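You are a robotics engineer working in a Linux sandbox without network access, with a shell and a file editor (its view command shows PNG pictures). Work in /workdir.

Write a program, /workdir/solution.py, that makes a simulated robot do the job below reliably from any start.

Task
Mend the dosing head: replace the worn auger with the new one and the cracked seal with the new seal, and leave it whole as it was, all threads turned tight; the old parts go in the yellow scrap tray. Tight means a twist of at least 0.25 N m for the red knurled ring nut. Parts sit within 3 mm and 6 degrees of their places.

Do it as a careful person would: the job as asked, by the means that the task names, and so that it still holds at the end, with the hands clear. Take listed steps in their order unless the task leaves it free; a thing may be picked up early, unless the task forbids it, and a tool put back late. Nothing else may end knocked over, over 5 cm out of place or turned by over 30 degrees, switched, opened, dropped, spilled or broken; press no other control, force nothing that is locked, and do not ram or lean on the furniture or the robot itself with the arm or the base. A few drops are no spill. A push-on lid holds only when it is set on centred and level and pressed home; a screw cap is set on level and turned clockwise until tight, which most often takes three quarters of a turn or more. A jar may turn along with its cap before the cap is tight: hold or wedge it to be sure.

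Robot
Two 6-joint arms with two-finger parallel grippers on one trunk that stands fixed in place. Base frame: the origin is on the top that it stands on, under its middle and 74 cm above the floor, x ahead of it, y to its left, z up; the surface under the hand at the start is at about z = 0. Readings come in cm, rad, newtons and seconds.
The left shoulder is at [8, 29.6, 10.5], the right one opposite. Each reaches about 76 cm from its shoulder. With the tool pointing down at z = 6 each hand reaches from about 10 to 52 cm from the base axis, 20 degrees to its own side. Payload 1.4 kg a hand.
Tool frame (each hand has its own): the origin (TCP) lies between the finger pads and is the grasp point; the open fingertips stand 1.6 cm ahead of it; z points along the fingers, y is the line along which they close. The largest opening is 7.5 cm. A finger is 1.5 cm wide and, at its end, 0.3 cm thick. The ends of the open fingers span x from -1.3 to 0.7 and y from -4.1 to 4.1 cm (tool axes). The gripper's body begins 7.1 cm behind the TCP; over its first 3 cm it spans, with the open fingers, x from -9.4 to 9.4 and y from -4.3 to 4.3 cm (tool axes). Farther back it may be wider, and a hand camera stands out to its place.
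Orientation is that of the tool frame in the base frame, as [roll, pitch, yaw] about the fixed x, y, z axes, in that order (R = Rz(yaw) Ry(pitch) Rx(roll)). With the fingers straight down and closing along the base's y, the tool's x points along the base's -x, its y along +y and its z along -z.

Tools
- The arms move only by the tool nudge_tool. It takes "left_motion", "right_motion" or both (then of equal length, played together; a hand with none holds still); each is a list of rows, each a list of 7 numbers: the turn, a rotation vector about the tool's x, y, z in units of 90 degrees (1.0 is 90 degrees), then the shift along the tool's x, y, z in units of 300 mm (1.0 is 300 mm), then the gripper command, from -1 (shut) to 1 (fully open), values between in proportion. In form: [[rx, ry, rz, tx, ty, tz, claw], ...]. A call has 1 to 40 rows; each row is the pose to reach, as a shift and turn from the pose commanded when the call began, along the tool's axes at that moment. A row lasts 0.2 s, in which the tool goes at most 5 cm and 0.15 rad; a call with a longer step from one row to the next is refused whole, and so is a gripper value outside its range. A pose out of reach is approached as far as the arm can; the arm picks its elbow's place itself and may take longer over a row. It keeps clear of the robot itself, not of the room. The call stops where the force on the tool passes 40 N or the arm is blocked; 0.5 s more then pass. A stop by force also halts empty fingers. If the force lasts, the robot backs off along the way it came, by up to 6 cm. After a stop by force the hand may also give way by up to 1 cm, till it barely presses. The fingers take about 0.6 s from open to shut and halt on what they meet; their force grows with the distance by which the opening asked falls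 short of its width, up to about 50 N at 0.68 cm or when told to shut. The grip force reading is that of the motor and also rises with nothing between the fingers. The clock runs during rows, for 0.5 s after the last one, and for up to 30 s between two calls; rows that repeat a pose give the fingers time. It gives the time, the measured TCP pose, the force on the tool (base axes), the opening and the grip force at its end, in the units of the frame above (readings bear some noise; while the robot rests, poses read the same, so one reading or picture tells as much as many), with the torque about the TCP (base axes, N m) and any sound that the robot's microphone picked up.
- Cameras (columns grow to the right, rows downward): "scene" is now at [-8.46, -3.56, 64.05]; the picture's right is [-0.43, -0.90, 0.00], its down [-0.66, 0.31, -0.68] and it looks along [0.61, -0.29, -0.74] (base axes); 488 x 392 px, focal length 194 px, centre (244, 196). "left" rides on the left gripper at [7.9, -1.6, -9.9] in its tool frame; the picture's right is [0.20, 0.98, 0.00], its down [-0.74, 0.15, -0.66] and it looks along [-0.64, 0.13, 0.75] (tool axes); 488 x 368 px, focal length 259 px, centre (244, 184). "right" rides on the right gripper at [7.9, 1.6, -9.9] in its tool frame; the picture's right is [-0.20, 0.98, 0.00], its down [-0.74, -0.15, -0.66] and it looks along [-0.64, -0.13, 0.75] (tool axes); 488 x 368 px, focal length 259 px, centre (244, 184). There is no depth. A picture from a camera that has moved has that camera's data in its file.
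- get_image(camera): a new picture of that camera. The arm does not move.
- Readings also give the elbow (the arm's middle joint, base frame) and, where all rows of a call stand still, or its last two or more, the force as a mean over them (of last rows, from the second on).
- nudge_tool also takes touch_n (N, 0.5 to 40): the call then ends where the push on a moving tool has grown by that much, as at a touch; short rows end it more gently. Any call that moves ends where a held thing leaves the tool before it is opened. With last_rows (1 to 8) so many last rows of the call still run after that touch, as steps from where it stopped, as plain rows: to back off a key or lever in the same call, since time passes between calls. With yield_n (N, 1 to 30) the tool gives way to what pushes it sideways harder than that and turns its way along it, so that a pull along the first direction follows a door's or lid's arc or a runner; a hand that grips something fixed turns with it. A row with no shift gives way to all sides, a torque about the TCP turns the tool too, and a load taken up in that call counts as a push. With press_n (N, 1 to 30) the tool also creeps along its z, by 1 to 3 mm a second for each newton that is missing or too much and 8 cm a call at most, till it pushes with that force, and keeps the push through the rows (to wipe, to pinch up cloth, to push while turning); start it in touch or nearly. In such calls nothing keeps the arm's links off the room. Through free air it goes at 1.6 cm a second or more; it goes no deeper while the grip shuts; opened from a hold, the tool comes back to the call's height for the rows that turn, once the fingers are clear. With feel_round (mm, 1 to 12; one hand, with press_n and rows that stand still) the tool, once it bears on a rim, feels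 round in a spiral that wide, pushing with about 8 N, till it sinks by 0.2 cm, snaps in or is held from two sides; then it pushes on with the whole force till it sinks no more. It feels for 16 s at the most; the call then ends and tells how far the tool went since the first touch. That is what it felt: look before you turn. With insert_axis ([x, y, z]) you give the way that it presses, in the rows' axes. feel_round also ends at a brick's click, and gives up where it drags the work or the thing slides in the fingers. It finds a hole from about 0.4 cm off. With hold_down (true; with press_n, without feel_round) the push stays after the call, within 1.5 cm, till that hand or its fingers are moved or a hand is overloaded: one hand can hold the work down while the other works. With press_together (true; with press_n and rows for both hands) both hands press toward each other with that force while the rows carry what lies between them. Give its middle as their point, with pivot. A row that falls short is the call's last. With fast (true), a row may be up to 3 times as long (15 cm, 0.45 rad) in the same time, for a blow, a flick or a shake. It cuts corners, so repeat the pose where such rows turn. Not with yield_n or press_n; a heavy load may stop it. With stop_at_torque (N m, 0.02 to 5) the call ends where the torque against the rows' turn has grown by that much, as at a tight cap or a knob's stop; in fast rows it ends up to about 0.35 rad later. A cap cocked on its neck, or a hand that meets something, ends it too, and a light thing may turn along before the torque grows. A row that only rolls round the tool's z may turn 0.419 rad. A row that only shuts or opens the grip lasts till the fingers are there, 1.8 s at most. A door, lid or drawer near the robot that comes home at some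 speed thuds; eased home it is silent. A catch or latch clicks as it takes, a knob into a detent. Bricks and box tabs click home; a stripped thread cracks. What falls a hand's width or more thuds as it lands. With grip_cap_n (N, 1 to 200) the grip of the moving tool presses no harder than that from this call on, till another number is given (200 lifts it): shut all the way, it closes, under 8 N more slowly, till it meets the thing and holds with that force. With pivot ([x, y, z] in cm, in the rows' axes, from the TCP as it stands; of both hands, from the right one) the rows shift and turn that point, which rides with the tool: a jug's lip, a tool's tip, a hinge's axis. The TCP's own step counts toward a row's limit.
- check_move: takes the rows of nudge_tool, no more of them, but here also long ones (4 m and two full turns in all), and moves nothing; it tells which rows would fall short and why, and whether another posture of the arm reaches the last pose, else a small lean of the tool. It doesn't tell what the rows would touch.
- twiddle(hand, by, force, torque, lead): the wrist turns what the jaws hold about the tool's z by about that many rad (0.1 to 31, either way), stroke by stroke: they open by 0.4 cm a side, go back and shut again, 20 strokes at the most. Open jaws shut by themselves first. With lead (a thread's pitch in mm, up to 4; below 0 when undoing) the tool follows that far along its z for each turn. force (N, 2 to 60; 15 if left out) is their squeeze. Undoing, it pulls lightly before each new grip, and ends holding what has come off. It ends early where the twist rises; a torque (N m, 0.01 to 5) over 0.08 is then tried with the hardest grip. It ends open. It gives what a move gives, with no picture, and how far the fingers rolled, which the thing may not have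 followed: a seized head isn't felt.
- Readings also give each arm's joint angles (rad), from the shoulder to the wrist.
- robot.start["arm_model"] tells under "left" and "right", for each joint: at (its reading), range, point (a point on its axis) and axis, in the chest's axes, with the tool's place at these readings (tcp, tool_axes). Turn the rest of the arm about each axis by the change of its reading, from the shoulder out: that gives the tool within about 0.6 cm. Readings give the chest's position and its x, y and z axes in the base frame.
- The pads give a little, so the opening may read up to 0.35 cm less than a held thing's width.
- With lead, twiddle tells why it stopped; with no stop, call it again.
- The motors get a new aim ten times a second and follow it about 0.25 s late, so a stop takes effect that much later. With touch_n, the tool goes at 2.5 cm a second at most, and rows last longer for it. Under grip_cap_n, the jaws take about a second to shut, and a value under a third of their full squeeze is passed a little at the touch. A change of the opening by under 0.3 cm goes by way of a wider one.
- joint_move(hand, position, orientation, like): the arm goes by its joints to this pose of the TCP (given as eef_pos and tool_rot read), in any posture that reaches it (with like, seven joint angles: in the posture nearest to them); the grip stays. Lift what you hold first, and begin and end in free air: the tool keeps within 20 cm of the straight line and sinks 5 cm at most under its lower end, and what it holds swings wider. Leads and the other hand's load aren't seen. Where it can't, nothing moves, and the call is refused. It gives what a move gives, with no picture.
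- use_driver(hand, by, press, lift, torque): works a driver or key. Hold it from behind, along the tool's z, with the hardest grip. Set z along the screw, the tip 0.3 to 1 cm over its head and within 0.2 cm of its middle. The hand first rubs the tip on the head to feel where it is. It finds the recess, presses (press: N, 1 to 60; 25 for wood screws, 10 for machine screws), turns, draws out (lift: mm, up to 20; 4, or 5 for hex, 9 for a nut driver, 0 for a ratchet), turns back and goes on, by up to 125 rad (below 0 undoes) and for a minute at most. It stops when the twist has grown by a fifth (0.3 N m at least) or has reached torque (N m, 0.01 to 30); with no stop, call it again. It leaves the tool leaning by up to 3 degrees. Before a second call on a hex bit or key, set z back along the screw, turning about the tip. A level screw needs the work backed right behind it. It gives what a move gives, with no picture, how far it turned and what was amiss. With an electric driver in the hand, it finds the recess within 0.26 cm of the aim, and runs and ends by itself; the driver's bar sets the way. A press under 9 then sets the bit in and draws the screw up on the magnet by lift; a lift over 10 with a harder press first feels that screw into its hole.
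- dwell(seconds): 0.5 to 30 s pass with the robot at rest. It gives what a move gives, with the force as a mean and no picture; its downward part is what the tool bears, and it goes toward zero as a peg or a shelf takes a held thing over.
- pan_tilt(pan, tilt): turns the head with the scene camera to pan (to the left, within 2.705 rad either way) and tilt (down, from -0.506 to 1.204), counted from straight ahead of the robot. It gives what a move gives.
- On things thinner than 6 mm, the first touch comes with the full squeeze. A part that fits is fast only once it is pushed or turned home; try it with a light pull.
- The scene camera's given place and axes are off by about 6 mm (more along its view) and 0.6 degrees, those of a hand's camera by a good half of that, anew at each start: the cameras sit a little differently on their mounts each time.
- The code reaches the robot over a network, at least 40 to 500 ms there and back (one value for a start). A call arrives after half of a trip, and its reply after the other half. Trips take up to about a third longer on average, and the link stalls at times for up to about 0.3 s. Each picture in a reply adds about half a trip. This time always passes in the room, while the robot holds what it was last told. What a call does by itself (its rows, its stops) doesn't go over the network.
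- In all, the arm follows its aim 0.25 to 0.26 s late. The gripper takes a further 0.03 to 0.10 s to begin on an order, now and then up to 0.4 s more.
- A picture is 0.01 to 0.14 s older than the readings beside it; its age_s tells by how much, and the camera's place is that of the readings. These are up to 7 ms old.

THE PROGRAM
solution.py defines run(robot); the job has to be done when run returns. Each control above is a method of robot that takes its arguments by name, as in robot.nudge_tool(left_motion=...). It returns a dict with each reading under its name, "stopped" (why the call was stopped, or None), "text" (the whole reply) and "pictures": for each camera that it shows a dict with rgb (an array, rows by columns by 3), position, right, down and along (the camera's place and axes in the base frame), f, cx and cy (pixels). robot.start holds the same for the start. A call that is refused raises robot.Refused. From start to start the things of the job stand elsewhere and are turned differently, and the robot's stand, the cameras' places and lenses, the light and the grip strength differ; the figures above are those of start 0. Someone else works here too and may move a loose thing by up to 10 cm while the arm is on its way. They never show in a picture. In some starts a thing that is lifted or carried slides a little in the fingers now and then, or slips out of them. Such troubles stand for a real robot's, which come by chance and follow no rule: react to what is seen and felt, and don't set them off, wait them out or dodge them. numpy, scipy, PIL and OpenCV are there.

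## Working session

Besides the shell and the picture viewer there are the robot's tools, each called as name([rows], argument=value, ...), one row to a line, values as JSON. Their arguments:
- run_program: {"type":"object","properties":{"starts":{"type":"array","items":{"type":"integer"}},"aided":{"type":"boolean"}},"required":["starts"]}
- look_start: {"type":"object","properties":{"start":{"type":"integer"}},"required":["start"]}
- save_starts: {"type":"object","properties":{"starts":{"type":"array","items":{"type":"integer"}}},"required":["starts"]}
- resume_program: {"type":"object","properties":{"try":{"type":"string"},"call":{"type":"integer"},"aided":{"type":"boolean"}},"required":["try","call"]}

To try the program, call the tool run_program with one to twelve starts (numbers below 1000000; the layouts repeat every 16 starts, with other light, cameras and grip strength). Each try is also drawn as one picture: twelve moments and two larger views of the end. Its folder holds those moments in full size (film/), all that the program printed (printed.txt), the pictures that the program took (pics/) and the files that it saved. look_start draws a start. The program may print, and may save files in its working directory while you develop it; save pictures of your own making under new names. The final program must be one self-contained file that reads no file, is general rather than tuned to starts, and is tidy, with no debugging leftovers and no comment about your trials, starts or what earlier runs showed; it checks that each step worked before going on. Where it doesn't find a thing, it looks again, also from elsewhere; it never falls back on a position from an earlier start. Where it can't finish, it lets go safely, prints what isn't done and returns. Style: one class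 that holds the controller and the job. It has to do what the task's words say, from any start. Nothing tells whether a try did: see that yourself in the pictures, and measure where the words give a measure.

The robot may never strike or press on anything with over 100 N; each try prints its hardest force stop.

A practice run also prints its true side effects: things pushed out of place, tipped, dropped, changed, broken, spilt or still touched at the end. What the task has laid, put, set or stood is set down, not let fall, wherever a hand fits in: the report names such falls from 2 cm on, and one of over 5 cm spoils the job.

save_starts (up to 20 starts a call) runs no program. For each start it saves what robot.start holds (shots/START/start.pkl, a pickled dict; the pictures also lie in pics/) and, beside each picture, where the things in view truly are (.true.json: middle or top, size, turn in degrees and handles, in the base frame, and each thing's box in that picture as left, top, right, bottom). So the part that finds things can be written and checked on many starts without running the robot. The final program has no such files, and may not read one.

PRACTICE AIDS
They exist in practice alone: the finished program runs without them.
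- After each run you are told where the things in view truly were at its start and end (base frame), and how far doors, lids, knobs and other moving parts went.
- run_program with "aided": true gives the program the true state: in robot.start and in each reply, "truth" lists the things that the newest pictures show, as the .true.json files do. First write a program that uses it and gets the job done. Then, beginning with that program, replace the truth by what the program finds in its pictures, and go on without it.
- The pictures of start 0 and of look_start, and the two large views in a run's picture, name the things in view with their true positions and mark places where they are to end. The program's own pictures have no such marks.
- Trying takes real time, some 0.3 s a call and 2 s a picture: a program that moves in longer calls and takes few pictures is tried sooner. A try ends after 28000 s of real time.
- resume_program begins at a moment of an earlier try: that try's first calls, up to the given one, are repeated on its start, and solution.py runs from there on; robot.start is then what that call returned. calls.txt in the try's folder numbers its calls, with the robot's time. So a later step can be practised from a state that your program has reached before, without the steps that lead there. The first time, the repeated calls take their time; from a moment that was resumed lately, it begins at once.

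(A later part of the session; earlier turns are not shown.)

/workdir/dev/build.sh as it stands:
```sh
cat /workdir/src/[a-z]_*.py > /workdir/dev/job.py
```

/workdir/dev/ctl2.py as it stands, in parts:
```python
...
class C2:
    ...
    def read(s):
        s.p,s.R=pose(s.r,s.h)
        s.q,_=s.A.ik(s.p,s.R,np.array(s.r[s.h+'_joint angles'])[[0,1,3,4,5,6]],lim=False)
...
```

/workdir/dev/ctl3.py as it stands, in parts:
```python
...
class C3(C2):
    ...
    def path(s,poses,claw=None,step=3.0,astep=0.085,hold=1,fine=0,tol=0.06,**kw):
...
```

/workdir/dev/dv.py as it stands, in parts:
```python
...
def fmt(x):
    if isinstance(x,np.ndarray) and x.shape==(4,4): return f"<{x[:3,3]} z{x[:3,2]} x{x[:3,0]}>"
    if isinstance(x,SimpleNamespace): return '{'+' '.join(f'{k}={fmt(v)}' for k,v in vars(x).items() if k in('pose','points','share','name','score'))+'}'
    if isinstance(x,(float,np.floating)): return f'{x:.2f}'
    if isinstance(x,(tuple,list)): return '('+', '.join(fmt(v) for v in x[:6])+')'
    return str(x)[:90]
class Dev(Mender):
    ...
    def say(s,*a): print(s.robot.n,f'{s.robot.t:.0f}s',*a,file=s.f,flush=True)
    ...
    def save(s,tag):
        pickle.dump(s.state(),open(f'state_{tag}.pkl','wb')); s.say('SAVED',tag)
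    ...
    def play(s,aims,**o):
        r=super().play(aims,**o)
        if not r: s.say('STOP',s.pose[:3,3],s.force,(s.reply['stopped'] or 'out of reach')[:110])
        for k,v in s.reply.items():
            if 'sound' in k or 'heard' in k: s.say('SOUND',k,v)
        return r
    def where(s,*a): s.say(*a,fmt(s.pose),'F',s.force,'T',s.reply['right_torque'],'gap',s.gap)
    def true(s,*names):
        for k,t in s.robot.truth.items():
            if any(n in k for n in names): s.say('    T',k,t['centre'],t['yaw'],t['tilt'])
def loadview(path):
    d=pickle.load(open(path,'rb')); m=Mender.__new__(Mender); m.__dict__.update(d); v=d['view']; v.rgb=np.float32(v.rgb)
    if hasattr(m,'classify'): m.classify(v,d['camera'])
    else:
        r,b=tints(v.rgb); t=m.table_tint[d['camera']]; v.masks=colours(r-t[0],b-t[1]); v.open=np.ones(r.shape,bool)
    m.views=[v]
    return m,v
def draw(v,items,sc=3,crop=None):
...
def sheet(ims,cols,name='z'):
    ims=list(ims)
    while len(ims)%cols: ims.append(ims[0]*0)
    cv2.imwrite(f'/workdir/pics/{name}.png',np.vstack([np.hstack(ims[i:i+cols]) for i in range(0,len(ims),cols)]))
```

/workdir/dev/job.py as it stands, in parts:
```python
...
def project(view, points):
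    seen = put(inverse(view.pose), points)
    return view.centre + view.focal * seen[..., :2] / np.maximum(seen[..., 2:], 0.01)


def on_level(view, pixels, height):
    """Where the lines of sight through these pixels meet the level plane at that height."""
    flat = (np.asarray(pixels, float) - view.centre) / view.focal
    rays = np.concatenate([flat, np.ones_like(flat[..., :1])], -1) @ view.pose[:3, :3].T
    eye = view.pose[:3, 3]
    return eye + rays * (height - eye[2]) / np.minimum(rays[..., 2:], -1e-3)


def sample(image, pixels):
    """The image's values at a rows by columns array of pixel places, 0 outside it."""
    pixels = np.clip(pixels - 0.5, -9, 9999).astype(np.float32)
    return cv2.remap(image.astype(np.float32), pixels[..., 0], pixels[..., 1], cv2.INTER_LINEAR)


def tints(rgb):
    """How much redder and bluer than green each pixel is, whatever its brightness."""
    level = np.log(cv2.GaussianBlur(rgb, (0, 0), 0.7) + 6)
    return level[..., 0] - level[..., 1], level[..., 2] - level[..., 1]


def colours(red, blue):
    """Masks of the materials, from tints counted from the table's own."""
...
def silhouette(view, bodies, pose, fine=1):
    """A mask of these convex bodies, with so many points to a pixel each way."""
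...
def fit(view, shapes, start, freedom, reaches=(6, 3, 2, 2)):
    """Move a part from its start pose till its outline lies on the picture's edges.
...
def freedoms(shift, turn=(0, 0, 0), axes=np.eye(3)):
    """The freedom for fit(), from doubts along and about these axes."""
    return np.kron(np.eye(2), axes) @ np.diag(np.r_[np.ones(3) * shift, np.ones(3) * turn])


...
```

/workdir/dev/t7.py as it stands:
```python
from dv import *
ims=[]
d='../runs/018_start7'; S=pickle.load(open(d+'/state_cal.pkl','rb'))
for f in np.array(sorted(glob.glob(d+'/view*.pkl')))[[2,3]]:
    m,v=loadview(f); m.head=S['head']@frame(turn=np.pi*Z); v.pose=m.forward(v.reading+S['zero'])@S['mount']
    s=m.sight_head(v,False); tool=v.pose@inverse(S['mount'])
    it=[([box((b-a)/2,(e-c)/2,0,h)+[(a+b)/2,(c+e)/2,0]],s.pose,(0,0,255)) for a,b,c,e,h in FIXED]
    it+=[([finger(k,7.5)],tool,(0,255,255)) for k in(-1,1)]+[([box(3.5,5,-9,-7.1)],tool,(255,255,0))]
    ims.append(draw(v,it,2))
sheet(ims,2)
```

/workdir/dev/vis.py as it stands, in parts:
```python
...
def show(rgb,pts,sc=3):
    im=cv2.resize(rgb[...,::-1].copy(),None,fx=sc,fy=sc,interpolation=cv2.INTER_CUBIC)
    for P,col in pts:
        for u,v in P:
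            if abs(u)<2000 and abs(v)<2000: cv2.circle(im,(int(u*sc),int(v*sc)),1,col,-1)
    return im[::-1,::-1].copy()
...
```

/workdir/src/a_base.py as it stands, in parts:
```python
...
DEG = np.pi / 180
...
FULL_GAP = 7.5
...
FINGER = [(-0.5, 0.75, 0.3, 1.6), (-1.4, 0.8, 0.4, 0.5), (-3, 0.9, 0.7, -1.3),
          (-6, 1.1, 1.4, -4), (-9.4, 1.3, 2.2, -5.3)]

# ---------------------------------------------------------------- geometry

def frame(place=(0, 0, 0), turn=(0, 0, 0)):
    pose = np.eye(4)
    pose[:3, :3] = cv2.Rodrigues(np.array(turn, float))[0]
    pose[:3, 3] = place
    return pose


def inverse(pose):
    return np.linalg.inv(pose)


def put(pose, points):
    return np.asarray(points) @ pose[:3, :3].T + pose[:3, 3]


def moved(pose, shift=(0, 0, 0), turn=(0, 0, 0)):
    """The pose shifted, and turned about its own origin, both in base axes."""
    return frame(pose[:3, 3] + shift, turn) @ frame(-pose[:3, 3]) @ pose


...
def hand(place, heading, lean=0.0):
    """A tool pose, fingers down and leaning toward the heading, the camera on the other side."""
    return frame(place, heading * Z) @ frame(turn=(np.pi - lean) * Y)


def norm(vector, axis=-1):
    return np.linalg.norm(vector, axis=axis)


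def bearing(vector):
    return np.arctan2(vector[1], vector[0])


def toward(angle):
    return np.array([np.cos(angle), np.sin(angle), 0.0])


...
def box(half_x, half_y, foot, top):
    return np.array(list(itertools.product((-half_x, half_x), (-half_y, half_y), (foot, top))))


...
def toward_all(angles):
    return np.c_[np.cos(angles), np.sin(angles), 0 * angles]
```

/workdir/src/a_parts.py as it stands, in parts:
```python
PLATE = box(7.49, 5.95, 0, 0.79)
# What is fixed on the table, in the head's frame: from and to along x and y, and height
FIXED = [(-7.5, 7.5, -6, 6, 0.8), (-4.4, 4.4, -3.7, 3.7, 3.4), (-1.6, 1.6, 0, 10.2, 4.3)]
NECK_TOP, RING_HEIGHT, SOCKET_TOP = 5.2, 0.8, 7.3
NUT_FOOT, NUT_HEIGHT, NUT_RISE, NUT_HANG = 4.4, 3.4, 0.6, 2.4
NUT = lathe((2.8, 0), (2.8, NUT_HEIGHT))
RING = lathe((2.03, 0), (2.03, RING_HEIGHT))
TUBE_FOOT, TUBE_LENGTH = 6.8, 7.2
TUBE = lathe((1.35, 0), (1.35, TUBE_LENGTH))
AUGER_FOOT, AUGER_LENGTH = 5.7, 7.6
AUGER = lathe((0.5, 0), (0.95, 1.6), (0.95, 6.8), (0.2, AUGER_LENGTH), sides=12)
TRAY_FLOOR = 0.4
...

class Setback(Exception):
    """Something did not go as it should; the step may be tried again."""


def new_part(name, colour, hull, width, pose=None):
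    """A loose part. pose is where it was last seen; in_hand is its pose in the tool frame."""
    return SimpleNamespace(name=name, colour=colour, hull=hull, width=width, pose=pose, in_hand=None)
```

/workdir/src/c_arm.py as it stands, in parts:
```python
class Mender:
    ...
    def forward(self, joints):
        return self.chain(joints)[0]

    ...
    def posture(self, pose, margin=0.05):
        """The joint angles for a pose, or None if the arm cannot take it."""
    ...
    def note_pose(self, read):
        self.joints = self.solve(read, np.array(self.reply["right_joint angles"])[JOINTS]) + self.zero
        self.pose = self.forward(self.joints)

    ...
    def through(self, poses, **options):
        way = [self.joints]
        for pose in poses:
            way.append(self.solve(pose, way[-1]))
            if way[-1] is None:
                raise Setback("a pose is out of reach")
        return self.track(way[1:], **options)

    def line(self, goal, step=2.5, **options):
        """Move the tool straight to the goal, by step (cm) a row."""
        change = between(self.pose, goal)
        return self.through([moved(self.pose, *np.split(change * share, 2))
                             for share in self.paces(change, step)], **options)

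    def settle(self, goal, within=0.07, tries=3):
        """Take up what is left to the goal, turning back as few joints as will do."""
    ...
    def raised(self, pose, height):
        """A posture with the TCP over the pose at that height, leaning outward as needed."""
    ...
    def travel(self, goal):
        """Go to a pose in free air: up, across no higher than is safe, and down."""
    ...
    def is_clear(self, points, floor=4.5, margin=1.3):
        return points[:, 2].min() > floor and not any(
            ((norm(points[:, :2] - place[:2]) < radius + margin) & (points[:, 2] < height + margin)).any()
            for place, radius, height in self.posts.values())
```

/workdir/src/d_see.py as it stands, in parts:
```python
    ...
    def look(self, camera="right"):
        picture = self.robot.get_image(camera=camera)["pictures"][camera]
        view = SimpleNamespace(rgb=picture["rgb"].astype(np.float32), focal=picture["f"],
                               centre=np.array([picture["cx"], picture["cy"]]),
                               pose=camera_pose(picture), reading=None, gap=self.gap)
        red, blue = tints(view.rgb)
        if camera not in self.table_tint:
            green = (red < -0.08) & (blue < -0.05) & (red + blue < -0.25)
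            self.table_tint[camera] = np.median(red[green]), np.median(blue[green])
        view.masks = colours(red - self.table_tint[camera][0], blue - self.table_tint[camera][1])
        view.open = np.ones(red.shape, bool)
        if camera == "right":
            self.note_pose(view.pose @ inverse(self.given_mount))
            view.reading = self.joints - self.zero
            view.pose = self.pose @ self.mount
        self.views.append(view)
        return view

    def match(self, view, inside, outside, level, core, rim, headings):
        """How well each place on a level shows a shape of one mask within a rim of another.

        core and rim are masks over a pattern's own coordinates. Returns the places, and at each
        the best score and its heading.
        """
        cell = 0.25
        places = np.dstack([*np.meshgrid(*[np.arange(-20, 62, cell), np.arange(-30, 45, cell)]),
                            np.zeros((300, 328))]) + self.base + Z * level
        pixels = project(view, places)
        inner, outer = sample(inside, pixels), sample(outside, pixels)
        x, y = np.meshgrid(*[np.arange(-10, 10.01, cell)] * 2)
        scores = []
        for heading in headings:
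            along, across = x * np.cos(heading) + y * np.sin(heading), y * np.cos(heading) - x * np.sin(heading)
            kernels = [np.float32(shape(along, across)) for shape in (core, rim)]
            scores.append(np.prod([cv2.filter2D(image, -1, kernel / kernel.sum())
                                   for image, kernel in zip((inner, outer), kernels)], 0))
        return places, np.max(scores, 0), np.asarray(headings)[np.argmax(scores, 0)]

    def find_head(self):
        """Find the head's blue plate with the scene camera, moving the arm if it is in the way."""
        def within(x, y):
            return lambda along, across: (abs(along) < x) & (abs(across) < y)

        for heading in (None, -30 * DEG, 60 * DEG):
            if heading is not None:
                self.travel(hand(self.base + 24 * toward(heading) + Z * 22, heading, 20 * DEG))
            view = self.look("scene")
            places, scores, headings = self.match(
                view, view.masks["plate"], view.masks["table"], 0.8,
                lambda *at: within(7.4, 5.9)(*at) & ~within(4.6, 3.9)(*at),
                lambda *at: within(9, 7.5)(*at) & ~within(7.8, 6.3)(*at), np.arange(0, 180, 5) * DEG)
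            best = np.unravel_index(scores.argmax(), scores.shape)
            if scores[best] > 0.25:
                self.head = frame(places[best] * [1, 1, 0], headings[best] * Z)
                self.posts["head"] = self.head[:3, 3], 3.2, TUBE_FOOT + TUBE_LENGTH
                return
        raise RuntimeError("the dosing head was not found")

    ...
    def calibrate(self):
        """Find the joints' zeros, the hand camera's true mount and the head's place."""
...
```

View /workdir/pics/z.png

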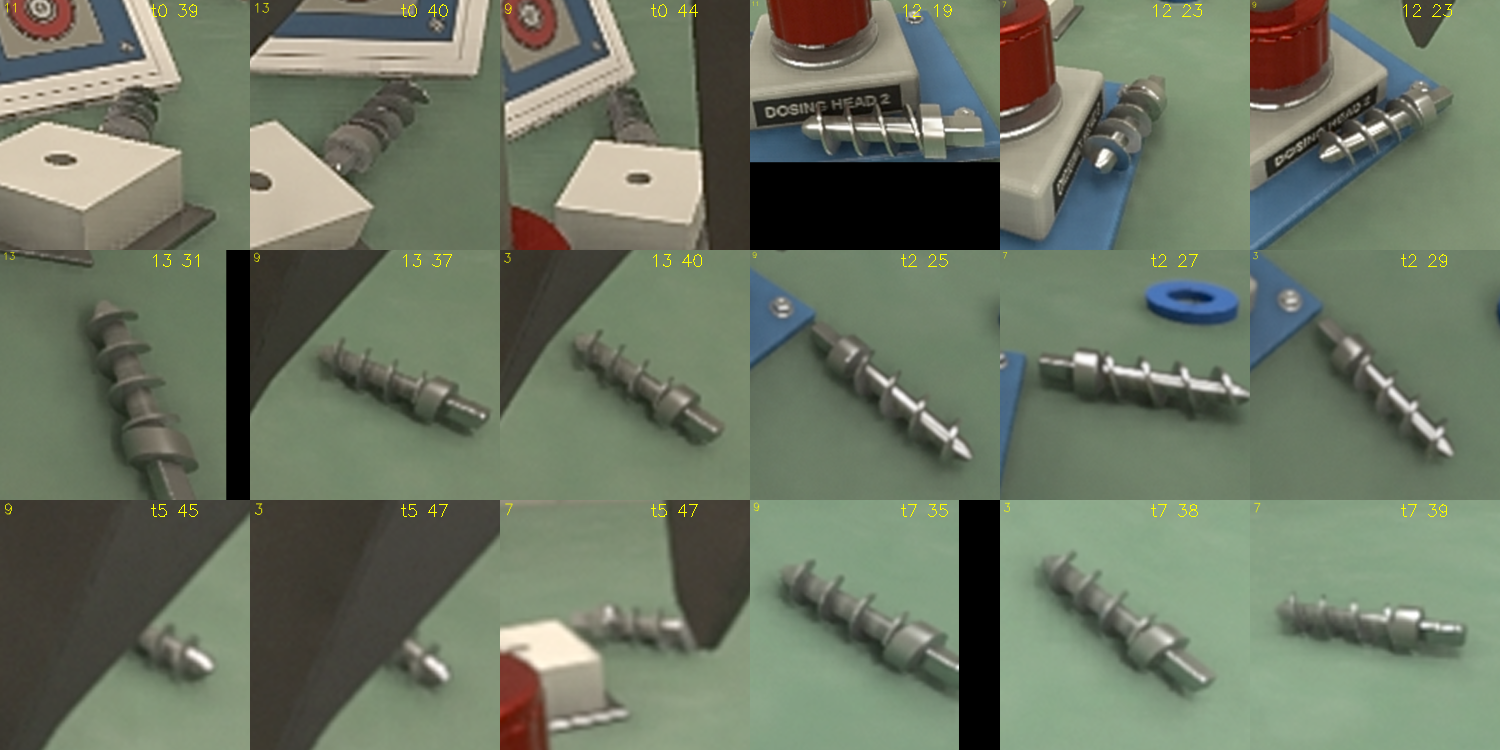

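```bash
cd /workdir; tail -4 src/a_base.py; cat >> src/a_base.py <<'E'


def finger(side, gap):
    return np.array([(x, side * (gap / 2 + out), z) for far, near, thick, z in FINGER
                     for x in np.linspace(far, near, 3) for out in (0, thick)])


def hand_points(gap):
    """Points on the fingers, the gripper's body and the camera, in the tool frame."""
    body = [(x, y, -7.1) for x in (-3.5, 0, 3.5) for y in (-5, -2.5, 0, 2.5, 5)]
    camera = box(2, 2.2, -11.5, -9) + [8.3, 1.6, 0]
    return np.vstack([finger(-1, gap), finger(1, gap), body, camera])


# ---------------------------------------------------------------- the things

E
sh dev/build.sh; cd dev; python t7.py
```

```text
def toward_all(angles):
    return np.c_[np.cos(angles), np.sin(angles), 0 * angles]
```

View /workdir/pics/z.png

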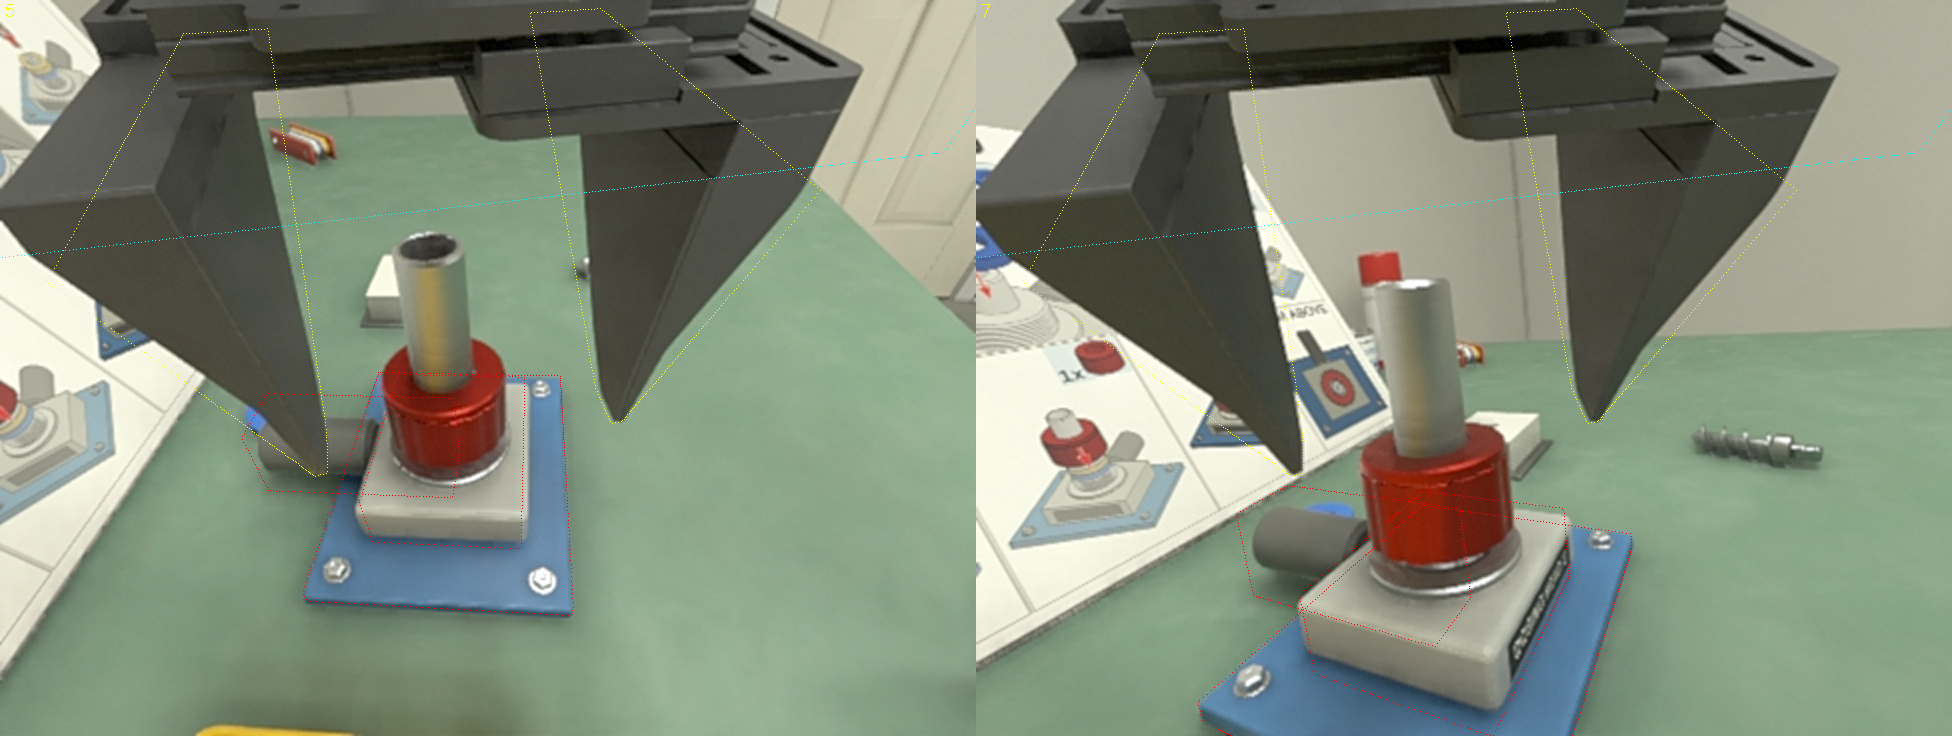

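```bash
cd /workdir; python - <<'E'
s=open('src/a_parts.py').read()
s=s.replace("(-4.4, 4.4, -3.7, 3.7, 3.4), (-1.6, 1.6, 0, 10.2, 4.3)","(-4.4, 4.4, -3.9, 3.9, 3.4), (-1.5, 1.5, 0, 9.7, 4.0)")
open('src/a_parts.py','w').write(s)
s=open('src/d_see.py').read()
a=s.index("        red, blue = tints(view.rgb)"); b=s.index("    def match(")
s=s[:a]+'''        if camera == "right":
            self.note_pose(view.pose @ inverse(self.given_mount))
            view.reading = self.joints - self.zero
            view.pose = self.pose @ self.mount
        self.classify(view, camera)
        self.views.append(view)
        return view

    def classify(self, view, camera):
        """Add to a view the masks of the materials, and of what the hand leaves open."""
        red, blue = tints(view.rgb)
        if camera not in self.table_tint:
            green = (red < -0.08) & (blue < -0.05) & (red + blue < -0.25)
            self.table_tint[camera] = np.median(red[green]), np.median(blue[green])
        view.masks = colours(red - self.table_tint[camera][0], blue - self.table_tint[camera][1])
        view.bare = cv2.erode(np.uint8(view.masks["ground"]), np.ones((5, 5)))
        view.open = np.ones(red.shape, bool)
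        if camera == "right":
            gripper = [finger(-1, view.gap), finger(1, view.gap), box(2, 9, -9, -7.1)]
            hidden = silhouette(view, gripper, view.pose @ inverse(self.mount))
            view.open = cv2.dilate(hidden, np.ones((3, 3))) == 0

'''+s[b:]
s=s.replace("RuntimeError","Setback")
s=s.replace('''        cell = 0.25
        places = np.dstack([*np.meshgrid(*[np.arange(-20, 62, cell), np.arange(-30, 45, cell)]),
                            np.zeros((300, 328))]) + self.base + Z * level
''','''        places = CELLS + self.base + Z * level
''').replace("np.arange(-10, 10.01, cell)","np.arange(-10, 10.01, CELL)")
s=s.replace('''            raise Setback("the hand camera did not get enough good views of the head")
''','''            raise Setback("the hand camera did not get enough good views of the head")
        motor = np.array([[x, y, 2.5] for x in (-0.7, 0, 0.7) for y in (7, 8, 9)])
        sides = [self.head, self.head @ frame(turn=np.pi * Z)]
        self.head = min(sides, key=lambda head: sum(
            sample(view.bare, project(view, put(head, motor))[None]).sum() for view in self.views))
''')
open('src/d_see.py','w').write(s)
s=open('src/a_base.py').read()
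s=s.replace('''

# ---------------------------------------------------------------- geometry''','''
# A grid on the table, counted from the arm's base
CELL = 0.25
CELLS = np.dstack(np.meshgrid(np.arange(-10, 66, CELL), np.arange(-30, 45, CELL), 0.0))


# ---------------------------------------------------------------- geometry''')
open('src/a_base.py','w').write(s)
E
cat > src/e_find.py <<'E'

    # ------------------------------------------------------------ room on the table

    def fixed_height(self, points, margin=0.0):
        """The height of the head's plate, block or motor at each point, 0 beside them."""
        x, y, _ = np.moveaxis(put(inverse(self.head), points), -1, 0)
        return np.max([top * ((x > x0 - margin) & (x < x1 + margin) & (y > y0 - margin) & (y < y1 + margin))
                       for x0, x1, y0, y1, top in FIXED], 0)

    def blocked(self, points):
        """Which points may lie in something: no picture shows bare ground behind or under them."""
        column = points[..., None, :] * [[1, 1, share] for share in (0, 0.3, 0.6, 1)]
        flat = column.reshape(len(points), -1, 3)
        bare = np.max([sample(view.bare, project(view, flat)) for view in self.views[-14:]], 0)
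        fixed = self.fixed_height(points, 0.3)
        taken = np.where(fixed > 1, False, bare.reshape(column.shape[:-1]).max(-1) < 0.9)
        taken |= points[..., 2] < self.fixed_height(points) + 0.3 * (fixed > 1) * fixed
        for place, radius, height in self.posts.values():
            taken |= (norm((points - place)[..., :2]) < radius) & (points[..., 2] < height)
        return taken

    def roomiest(self, choices, gap, back):
        """Of (cost, tool pose) pairs, the cheapest that is in reach and leaves room for the hand.

        The pose must also be in reach when shifted by back, where the hand comes from.
        """
        points = hand_points(gap + 0.4)
        points = np.array([put(pose, points) for _, pose in choices])
        crowding = (self.blocked(points) * np.interp(points[..., 2], [3, 12], [1, 0.05])).sum(1)
        for index in np.argsort(crowding + [cost for cost, _ in choices]):
            pose = choices[index][1]
            if self.posture(pose) is not None and self.posture(moved(pose, back)) is not None:
                return pose
        raise Setback("there is no grip within reach")

    def free_spot(self, least_reach, off_head):
        """The place with the most bare table round it, within easy reach."""
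        places = (CELLS + self.base)[::2, ::2]
        bare = ~self.blocked(places + Z * 0.3) & (self.fixed_height(places) == 0)
        room = cv2.distanceTransform(np.uint8(bare), cv2.DIST_L2, 5) * 2 * CELL
        reach, off = norm(places - self.base), norm(places - self.head[:3, 3])
        worth = np.minimum(room, 8) - 0.05 * (reach + off)
        worth[(reach < least_reach) | (reach > 42) | (off < off_head) | (room < 3.5)] = -99
        if worth.max() == -99:
            raise Setback("there is no free place on the table")
        return places[np.unravel_index(worth.argmax(), worth.shape)]

    def tray_spot(self):
        """The middle of the scrap tray's empty floor."""
        view = self.look("scene")
        yellow = sample(view.masks["yellow"], project(view, CELLS + self.base + Z * 2)) > 0.5
        room = cv2.GaussianBlur(cv2.distanceTransform(np.uint8(yellow), cv2.DIST_L2, 5), (0, 0), 4)
        if room.max() * CELL < 2:
            raise Setback("the scrap tray is not in view")
        return CELLS[np.unravel_index(room.argmax(), room.shape)] + self.base + Z * TRAY_FLOOR

    # ------------------------------------------------------------ finding the parts

    def look_at(self, place, offset=0.0, distance=9.0):
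        """Point the fingers at a place from some way off and take a picture."""
        for lean in np.array([0, 10, -10, 20, -20, 30, 40, 50, 60]) * DEG:
            pose = hand(place, self.heading(place) + offset, lean) @ frame(-distance * Z)
            if self.posture(pose) is not None and self.is_clear(put(pose, hand_points(self.gap))):
                self.travel(pose)
                return self.look()
        if distance > 20:
            raise Setback("a place cannot be looked at")
        return self.look_at(place, offset, distance + 4)

    def sight(self, view, part, start, shift=0.4, turn=0.02):
        """Fit a part in a picture near its start pose. Returns its pose, or None."""
        mask = view.masks[part.colour] & view.open
        shapes = [([part.marks], mask, ~mask & view.open)]
        seen = fit(view, shapes, start, freedoms(shift, np.multiply(turn, [1, 1, 0]), start[:3, :3]),
                   (12, 6, 3, 2, 2))
        return seen.pose if seen.points > 25 and seen.share > 0.3 else None

    def spots(self, view, part):
        """The poses that the patches of a part's colour and size in a picture suggest."""
        count, labels, boxes, middles = cv2.connectedComponentsWithStats(
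            np.uint8(view.masks[part.colour] & view.open))
        poses = []
        for label in np.nonzero(boxes[1:, 4] > 25)[0] + 1:
            middle = part.marks[:, 2].mean()
            place = on_level(view, middles[label], middle)
            for _ in range(2):
                place = on_level(view, middles[label], middle + self.fixed_height(place))
            pose = frame(place - Z * middle)
            patch = np.uint8(labels == label)
            round_it = (cv2.dilate(patch, np.ones((13, 13))) > cv2.dilate(patch, np.ones((7, 7)))) & view.open
            size = boxes[label, 4] / (silhouette(view, [part.marks], pose).sum() + 1)
            if (0.25 < size < 1.4 and 12 < norm(place - self.base) < 64
                    and view.masks["ground"][round_it].sum() > 0.3 * round_it.sum()):
                poses.append(pose)
        return poses

    def inspect(self, part, guess):
        """Look closely where a part may be. Returns whether it was found there or near by."""
        view = self.look_at(put(guess, part.marks.mean(0)))
        for start in [guess] + self.spots(view, part):
            pose = self.sight(view, part, start, (0.6, 0.6, 0.2))
            if pose is not None:
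                part.pose = pose
                return True
        return False

    def locate(self, part):
        """Find a part: where it was last, where the pictures suggest, then all over the table."""
        tried = []

        def found_at(guesses):
            for guess in guesses:
                if all(norm((guess - other)[:2, 3]) > 3 for other in tried):
                    tried.append(guess)
                    if self.inspect(part, guess):
                        return True
            return False

        known = [] if part.pose is None else [part.pose]
        if found_at(known) or any(found_at(self.spots(view, part)) for view in self.views[:-15:-1]):
            return
        for reach, heading, offset in SEARCH:
            view = self.look_at(self.base + reach * toward(heading * DEG), offset * DEG, 17)
            if found_at(self.spots(view, part)):
                return
        part.pose = None
        raise Setback(f"the {part.name} was not found")
E
cat > src/f_handle.py <<'E'

    # ------------------------------------------------------------ picking and placing

    def must(self, done, what):
        if not done:
            raise Setback(f"{what}: {self.reply['stopped'] or 'not reached'}")

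    def rise(self, height, step=1.5):
        self.must(self.line(moved(self.pose, Z * height), step), "the hand could not rise")

    def close_on(self, part, grasp, back):
        """Come to the grasp from back, aimed anew by a last look, and take hold of the part."""
        self.travel(moved(grasp, back))
        seen = self.sight(self.look(), part, part.pose, (0.4, 0.4, 0.25))
        if seen is None or norm((seen - part.pose)[:3, 3]) > 1.2:
            raise Setback(f"the {part.name} is no longer where it was")
        grasp, part.pose = moved(grasp, (seen - part.pose)[:3, 3]), seen
        self.must(self.through([moved(grasp, back * share) for share in (0.7, 0.4, 0.2, 0.08, 0)]),
                  f"the fingers met something beside the {part.name}")
        self.settle(grasp, 0.1)
        self.grip(0)
        if abs(self.gap - part.width) > 0.45:
            raise Setback(f"the fingers did not get hold of the {part.name}")
        part.in_hand = inverse(self.pose) @ part.pose
        part.in_hand[1, 3] -= put(part.in_hand, Z * self.held_height(part))[1]
        self.held = part
        self.posts.pop(part.name, None)

    @staticmethod
    def held_height(part):
        """How far up its own axis a part is nearest to the TCP."""
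        return -part.in_hand[:3, 3] @ part.in_hand[:3, 2]

    def check_hold(self):
        """Look at the part in the fingers and note how it sits there now."""
        part, view = self.held, self.look()
        start = self.pose @ part.in_hand
        mask = view.masks[part.colour] & view.open
        seen = fit(view, [([part.marks], mask, ~mask & view.open)], start,
                   freedoms((0.3, 0.1, 0.3), (0.02, 0.1, 0.02), self.pose[:3, :3]), (14, 8, 4, 2, 2))
        if seen.points < 20 or abs(self.gap - part.width) > 0.45:
            raise Setback(f"the {part.name} is not in the fingers as it should be")
        part.in_hand = inverse(self.pose) @ seen.pose
        return view

    def upright_at(self, place, offset=0.0):
        """The tool pose that stands the held part upright at a place."""
        tool = inverse(self.held.in_hand)
        return frame(place, (self.heading(place) + offset - bearing(tool[:3, 1]) + np.pi / 2) * Z) @ tool

    def let_go(self, rise=3.0):
        part, self.held = self.held, None
        part.pose = self.pose @ part.in_hand
        self.grip(part.width + 1.4)
        self.rise(rise)

    def set_down(self, goal):
        """Lower the held part till it bears on what is under it."""
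        self.must(self.through([moved(goal, Z * height) for height in (1.5, 0.8, 0.4, 0.1, -0.15, -0.25)]),
                  f"the {self.held.name} could not be set down")

    def pick_ring(self, ring):
        self.grip(ring.width + 1.6)
        self.locate(ring)
        place, choices = ring.pose[:3, 3], []
        for offset, lean in itertools.product(range(-90, 91, 15), (0, 10, 20, 30)):
            pose = hand(place, self.heading(place) + offset * DEG, lean * DEG) @ frame([-0.15, 0, -1.25])
            lowest = put(pose, finger(1, 0))[:, 2].min()
            choices.append((abs(offset) / 100 + lean / 20, moved(pose, Z * (place[2] + 0.2 - lowest))))
        self.close_on(ring, self.roomiest(choices, self.gap, Z * 2.5), Z * 2.5)
        self.rise(3)
        self.check_hold()

    def park_ring(self, ring):
        goal = self.upright_at(self.free_spot(22, 11))
        self.travel(moved(goal, Z * 2.5))
        self.set_down(goal)
        self.let_go()

    def mount_ring(self, ring, height):
        """Set the held ring on the spigot, with its foot at that height."""
        for nudge in [0 * X, 0.15 * X, -0.15 * X, 0.15 * Y, -0.15 * Y]:
            self.travel(self.upright_at(self.head[:3, 3] + Z * (SOCKET_TOP + 3)))
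            head = self.sight_open_head(self.check_hold())
            goal = self.upright_at(put(head, Z * height + nudge))
            above = moved(goal, Z * (SOCKET_TOP + 0.35 - height))
            self.line(above, 0.9)
            self.settle(above)
            self.line(moved(goal, -0.15 * Z), 0.3)
            if (self.pose - goal)[2, 3] < 0.35:
                self.let_go()
                return
            self.rise(2)
        raise Setback(f"the {ring.name} would not go over the spigot")

    def sight_open_head(self, view):
        """The head's pose as this picture shows it, or as calibrated if the picture shows too little."""
        seen = fit(view, [([PLATE], view.masks["plate"], view.masks["table"])], self.head,
                   freedoms(0.2, 0.006), (5, 3, 2, 2))
        return seen.pose if seen.points > 40 else self.head

    def scrap(self, part):
        """Lay the held part in the scrap tray."""
        spot = self.tray_spot()
        choices = []
        for offset in range(-60, 61, 15):
            pose = hand(spot, self.heading(spot) + offset * DEG, -10 * DEG if part.colour == "rust" else 0)
            hull = put(pose @ part.in_hand, part.hull)
            lowest = min(hull[:, 2].min(), put(pose, finger(1, 0))[:, 2].min())
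            middle = (hull.min(0) + hull.max(0)) / 2
            choices.append(moved(pose, (spot - middle) * [1, 1, 0] + Z * (spot[2] + 0.15 - lowest)))
        choices = [pose for pose in sorted(choices, key=lambda pose: abs(pose[0, 0] - pose[1, 0] * 0))
                   if self.posture(pose) is not None and self.posture(moved(pose, Z * 5)) is not None]
        if not choices:
            raise Setback("the scrap tray is out of reach")
        goal = choices[0]
        self.travel(moved(goal, Z * 5))
        view = self.look()
        round_it = project(view, spot + 3.2 * toward_all(np.arange(36) * 10 * DEG))[None]
        if sample(view.masks["yellow"], round_it).sum() < sample(view.masks["table"], round_it).sum() * 8 + 5:
            self.travel(self.forward(self.raised(hand(self.head[:3, 3], self.heading(self.head[:3, 3])), 20)))
            raise Setback("the scrap tray is no longer where it was")
        self.line(moved(goal, Z * 2))
        self.set_down(goal)
        self.let_go(5)
E
cat > src/g_job.py <<'E'

    # ------------------------------------------------------------ the nut and the tube

    def straddle(self, tube):
        """Bring the open fingers round the nut, from the side and past the tube."""
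        self.grip(FULL_GAP)
        heading = self.heading(self.head[:3, 3])
        self.travel(hand(self.head[:3, 3] - 7.5 * toward(heading) + Z * 11.5, heading))
        self.line(hand(self.head[:3, 3] + Z * 11.5, heading))
        seen = self.sight(self.look(), tube, tube.pose)
        if seen is None:
            raise Setback("the ring nut is not on the head")
        self.nut_grasp = hand(seen[:3, 3] * [1, 1, 0] + Z * (seen[2, 3] + 0.9), heading) @ frame([-0.1, 0, 0])
        self.line(self.nut_grasp, 1.5)
        self.settle(self.nut_grasp, 0.1)

    def roll_to(self, angle, **options):
        aim = self.joints + self.lead
        aim[5] = angle
        return self.play([aim, aim], **options)

    def unscrew(self, tube):
        self.straddle(tube)
        for _ in range(6):
            self.roll_to(1.85)
            self.grip(0, 30)
            if abs(self.gap - 5.65) > 0.4:
                raise Setback("the fingers did not get hold of the ring nut")
            self.roll_to(-1.85)
            self.grip(FULL_GAP)
        self.roll_to(0)
        self.leave_nut()

    def leave_nut(self):
        heading = self.heading(self.head[:3, 3])
        self.rise(11.5 - self.pose[2, 3])
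        self.line(hand(self.head[:3, 3] - 7.5 * toward(heading) + Z * 11.5, heading))

    def pick_tube(self, tube):
        self.grip(FULL_GAP)
        place = tube.pose[:3, 3]
        grasp = hand(place + Z * 5.9, self.heading(place), 30 * DEG)
        self.close_on(tube, grasp, Z * 4)
        self.must(self.line(moved(self.pose, Z * 1.5), 0.4), "the tube would not come off")
        self.must(self.line(moved(self.pose, Z * 8.3), 1.2), "the tube would not come off")
        self.check_hold()

    def park_tube(self, tube):
        spot = self.free_spot(24, 16)
        goal = self.upright_at(spot)
        self.travel(moved(goal, Z * (NUT_HANG + 2)))
        self.line(moved(goal, Z * 2), 0.6)
        self.set_down(goal)
        self.let_go(5)
        self.posts[tube.name] = spot, 3.0, TUBE_LENGTH

    def pick_worn_auger(self, auger):
        self.grip(4.5)
        place = auger.pose[:3, 3]
        grasp = hand(place + Z * 6.1, self.heading(place), 50 * DEG)
        self.travel(moved(grasp, Z * 4))
        self.look()
        self.line(grasp, 1.2)
        self.settle(grasp, 0.1)
        self.grip(0)
        auger.in_hand, self.held = inverse(self.pose) @ auger.pose, auger
        self.posts["head"] = place, 2.4, SOCKET_TOP
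        self.must(self.line(moved(self.pose, Z * 3), 0.6), "the worn auger would not come out")
        self.look()
E
python - <<'E'
s=open('/workdir/src/a_parts.py').read()
s=s.replace('''

class Setback''','''# Places to look for a lost part: reach and heading from the arm's base, and the hand's turn
SEARCH = [(30, -10, 0), (46, -10, 0), (46, 20, 40), (28, 25, -40), (26, -35, 0), (26, 60, 0),
          (42, 45, -30), (44, -30, 0), (52, 5, -20), (20, 10, 0)]


class Setback''')
s=s.replace('''def new_part(name, colour, hull, width, pose=None):
    """A loose part. pose is where it was last seen; in_hand is its pose in the tool frame."""
    return SimpleNamespace(name=name, colour=colour, hull=hull, width=width, pose=pose, in_hand=None)''','''def new_part(name, colour, marks, hull, width, pose=None):
    """A loose part, with the corners of what bears its colour and of its whole body.

    pose is where it was last seen; in_hand is its pose in the tool frame while it is held.
    """
    return SimpleNamespace(name=name, colour=colour, marks=marks, hull=hull, width=width,
                           pose=pose, in_hand=None)''')
open('/workdir/src/a_parts.py','w').write(s)
E
sh dev/build.sh
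cat > solution.py <<'E'
import sys, traceback; sys.path.insert(0, '/workdir/dev')
from dv import *
class D(Dev):
    TRACE=('sight','free_spot','tray_spot','sight_open_head','roomiest')
    def grip(s,gap,force=200):
        super().grip(gap,force)
        if gap==0: s.where('grip')
    def check_hold(s):
        a=s.held.in_hand; v=super().check_hold(); s.say('hold',fmt(a),'->',fmt(s.held.in_hand)); return v
    def let_go(s,*a):
        s.where('let go'); n=s.held.name; super().let_go(*a); s.look(); s.true(n)
def run(robot):
    m=D(robot)
    try:
        m.find_head(); m.calibrate(); m.say('head',fmt(m.head))
        at=lambda z: m.head@frame(Z*z)
        tube=m.tube=new_part('tube','red',NUT-Z*NUT_HANG,np.vstack([NUT-Z*NUT_HANG,TUBE]),2.7,at(TUBE_FOOT))
        worn=m.worn=new_part('worn auger','rust',AUGER,AUGER,1.7,at(AUGER_FOOT))
        brass=m.brass=new_part('brass ring','brass',RING,RING,4.06,at(6.0))
        old=m.old=new_part('cracked seal','tan',RING,RING,4.06,at(5.2))
        seal=m.seal=new_part('new seal','blue',RING,RING,4.06)
        m.save('cal')
        m.unscrew(tube); m.save('loose')
        tube.marks=NUT-Z*1.8
        m.pick_tube(tube); m.park_tube(tube); m.posts['head']=m.head[:3,3],2.4,13.3; m.save('parked')
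        m.pick_worn_auger(worn); m.scrap(worn); m.save('worn')
        m.pick_ring(brass); m.park_ring(brass); m.save('brass')
        m.pick_ring(old); m.scrap(old); m.save('old')
        m.pick_ring(seal); m.mount_ring(seal,5.2); m.save('seal')
        m.pick_ring(brass); m.mount_ring(brass,6.0); m.save('rings')
    except Exception:
        m.say(traceback.format_exc()[-700:]); m.look()
E
```

```text
(no output)
```

run_program(starts=[7,2], aided=true)

```text
start 7: the program ran to its end; ended at 41 s after 20 calls; force stops 0; side effects: none; picture: runs/019_start7/film.png
truly, at the start (base frame, cm): new seal middle [44.6, -15.1, 0.4], turned 55.0 degrees; dosing tube middle [33.6, -20.2, 10.4], turned -45.0 degrees; new auger middle [39.9, -42.6, 1.0], turned 118.0 degrees; red knurled ring nut middle [33.6, -20.2, 6.1], turned -45.0 degrees; yellow scrap tray top [18.7, -4.6, 0.4], turned -45.0 degrees; nail brush middle [38.9, 29.0, 1.7], turned -53.0 degrees; auger holder middle [49.5, -28.3, 1.3], turned -45.0 degrees; torch middle [26.2, 38.9, 2.2], turned -31.0 degrees; leaflet middle [54.9, -2.8, 13.3], turned -44.0 degrees; yellow scrap tray middle [18.7, -4.6, 1.8], turned -45.0 degrees
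truly, at the end (base frame, cm): new seal middle [44.6, -15.1, 0.4], turned 55.0 degrees; dosing tube middle [33.6, -20.2, 10.4], turned -45.0 degrees; new auger middle [39.9, -42.6, 1.0], turned 118.0 degrees; red knurled ring nut middle [33.6, -20.2, 6.1], turned -45.0 degrees; worn auger middle [33.6, -20.2, 9.5], turned -45.0 degrees; yellow scrap tray top [18.7, -4.6, 0.4], turned -45.0 degrees; nail brush middle [38.9, 29.0, 1.7], turned -53.0 degrees; auger holder middle [49.5, -28.3, 1.3], turned -45.0 degrees; torch middle [26.2, 38.9, 2.2], turned -31.0 degrees; yellow scrap tray middle [18.7, -4.6, 1.8], turned -45.0 degrees; leaflet middle [54.9, -2.8, 13.3], turned -44.0 degrees

start 2: the program ran to its end; ended at 37 s after 20 calls; force stops 0; side effects: none; picture: runs/019_start2/film.png
truly, at the start (base frame, cm): new seal middle [34.7, -40.7, 0.4], turned 63.0 degrees; dosing tube middle [33.6, -20.2, 10.4], turned -45.0 degrees; new auger middle [30.3, -31.7, 1.0], turned -52.0 degrees; red knurled ring nut middle [33.6, -20.2, 6.1], turned -45.0 degrees; yellow scrap tray top [18.7, -4.6, 0.4], turned -45.0 degrees; nail brush middle [38.9, 29.0, 1.7], turned -53.0 degrees; auger holder middle [49.5, -28.3, 1.3], turned -45.0 degrees; torch middle [26.2, 38.9, 2.2], turned -31.0 degrees; leaflet middle [58.4, -8.5, 13.3], turned -29.0 degrees; yellow scrap tray middle [18.7, -4.6, 1.8], turned -45.0 degrees
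truly, at the end (base frame, cm): new seal middle [34.7, -40.7, 0.4], turned 63.0 degrees; dosing tube middle [33.6, -20.2, 10.4], turned -45.0 degrees; new auger middle [30.3, -31.7, 1.0], turned -52.0 degrees; red knurled ring nut middle [33.6, -20.2, 6.1], turned -45.0 degrees; worn auger middle [33.6, -20.2, 9.5], turned -45.0 degrees; yellow scrap tray top [18.7, -4.6, 0.4], turned -45.0 degrees; nail brush middle [38.9, 29.0, 1.7], turned -53.0 degrees; auger holder middle [49.5, -28.3, 1.3], turned -45.0 degrees; torch middle [26.2, 38.9, 2.2], turned -31.0 degrees; yellow scrap tray middle [18.7, -4.6, 1.8], turned -45.0 degrees; leaflet middle [58.4, -8.5, 13.3], turned -29.0 degrees
```

```bash
cd /workdir; cat runs/019*/dev.txt; cat > dev/show.py <<'E'
import sys
from dv import *
# show.py run cols scale sel(comma list of view numbers or a:b of index)
d=sys.argv[1]; fs=sorted(glob.glob(f'/workdir/runs/{d}/view*.pkl')); a=sys.argv[4]
fs=eval('fs['+a+']') if ':' in a else [f'/workdir/runs/{d}/view{int(i):03d}.pkl' for i in a.split(',')]
ims=[]
for f in fs:
    m,v=loadview(f); it=[]
    if m.held: it.append(([m.held.marks],m.pose@m.held.in_hand,(0,255,255)))
    im=draw(v,it,2)[:736]; sc=float(sys.argv[3])/2
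    if len(sys.argv)>5:
        k=np.uint8(v.masks[sys.argv[5]]&v.open); k=cv2.resize(k,None,fx=2,fy=2,interpolation=0)[:736]; k=k[::-1,::-1] if v.reading is not None else k
        cv2.drawContours(im,cv2.findContours(np.ascontiguousarray(k),cv2.RETR_LIST,1)[0],-1,(255,0,255),1)
    im=cv2.resize(im,None,fx=sc,fy=sc,interpolation=cv2.INTER_AREA); cv2.putText(im,str(v.n),(4,36),0,0.6,(0,255,255),1); ims.append(im)
sheet(ims,int(sys.argv[2]))
E
cd dev; python show.py 019_start7 2 1 -2: red
```

```text
15 27s head <[ 33.18 -20.23   0.  ] z[0. 0. 1.] x[ 0.71 -0.71  0.  ]>
15 27s SAVED cal
19 37s sight {pose=<[ 24.86 -21.41  21.55] z[ 0.65  0.09 -0.75] x[-0.13  0.99 -0.  ]>} {name=tube pose=<[ 33.18 -20.23   6.8 ] z[0. 0. 1.] x[ 0.71 -0.71  0.  ]>} <[ 33.18 -20.23   6.8 ] z[0. 0. 1.] x[ 0.71 -0.71  0.  ]> -> None
19 37s Traceback (most recent call last):
  File "solution.py", line 23, in run
    m.unscrew(tube); m.save('loose')
    ~~~~~~~~~^^^^^^
  File "/workdir/dev/job.py", line 914, in unscrew
    self.straddle(tube)
    ~~~~~~~~~~~~~^^^^^^
  File "/workdir/dev/job.py", line 903, in straddle
    raise Setback("the ring nut is not on the head")
job.Setback: the ring nut is not on the head

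15 30s head <[ 33.78 -19.96   0.  ] z[0. 0. 1.] x[ 0.71 -0.7   0.  ]>
15 30s SAVED cal
19 40s sight {pose=<[ 25.69 -21.58  21.51] z[ 0.66  0.09 -0.75] x[-0.14  0.99 -0.  ]>} {name=tube pose=<[ 33.78 -19.96   6.8 ] z[0. 0. 1.] x[ 0.71 -0.7   0.  ]>} <[ 33.78 -19.96   6.8 ] z[0. 0. 1.] x[ 0.71 -0.7   0.  ]> -> None
19 40s Traceback (most recent call last):
  File "solution.py", line 23, in run
    m.unscrew(tube); m.save('loose')
    ~~~~~~~~~^^^^^^
  File "/workdir/dev/job.py", line 914, in unscrew
    self.straddle(tube)
    ~~~~~~~~~~~~~^^^^^^
  File "/workdir/dev/job.py", line 903, in straddle
    raise Setback("the ring nut is not on the head")
job.Setback: the ring nut is not on the head
```

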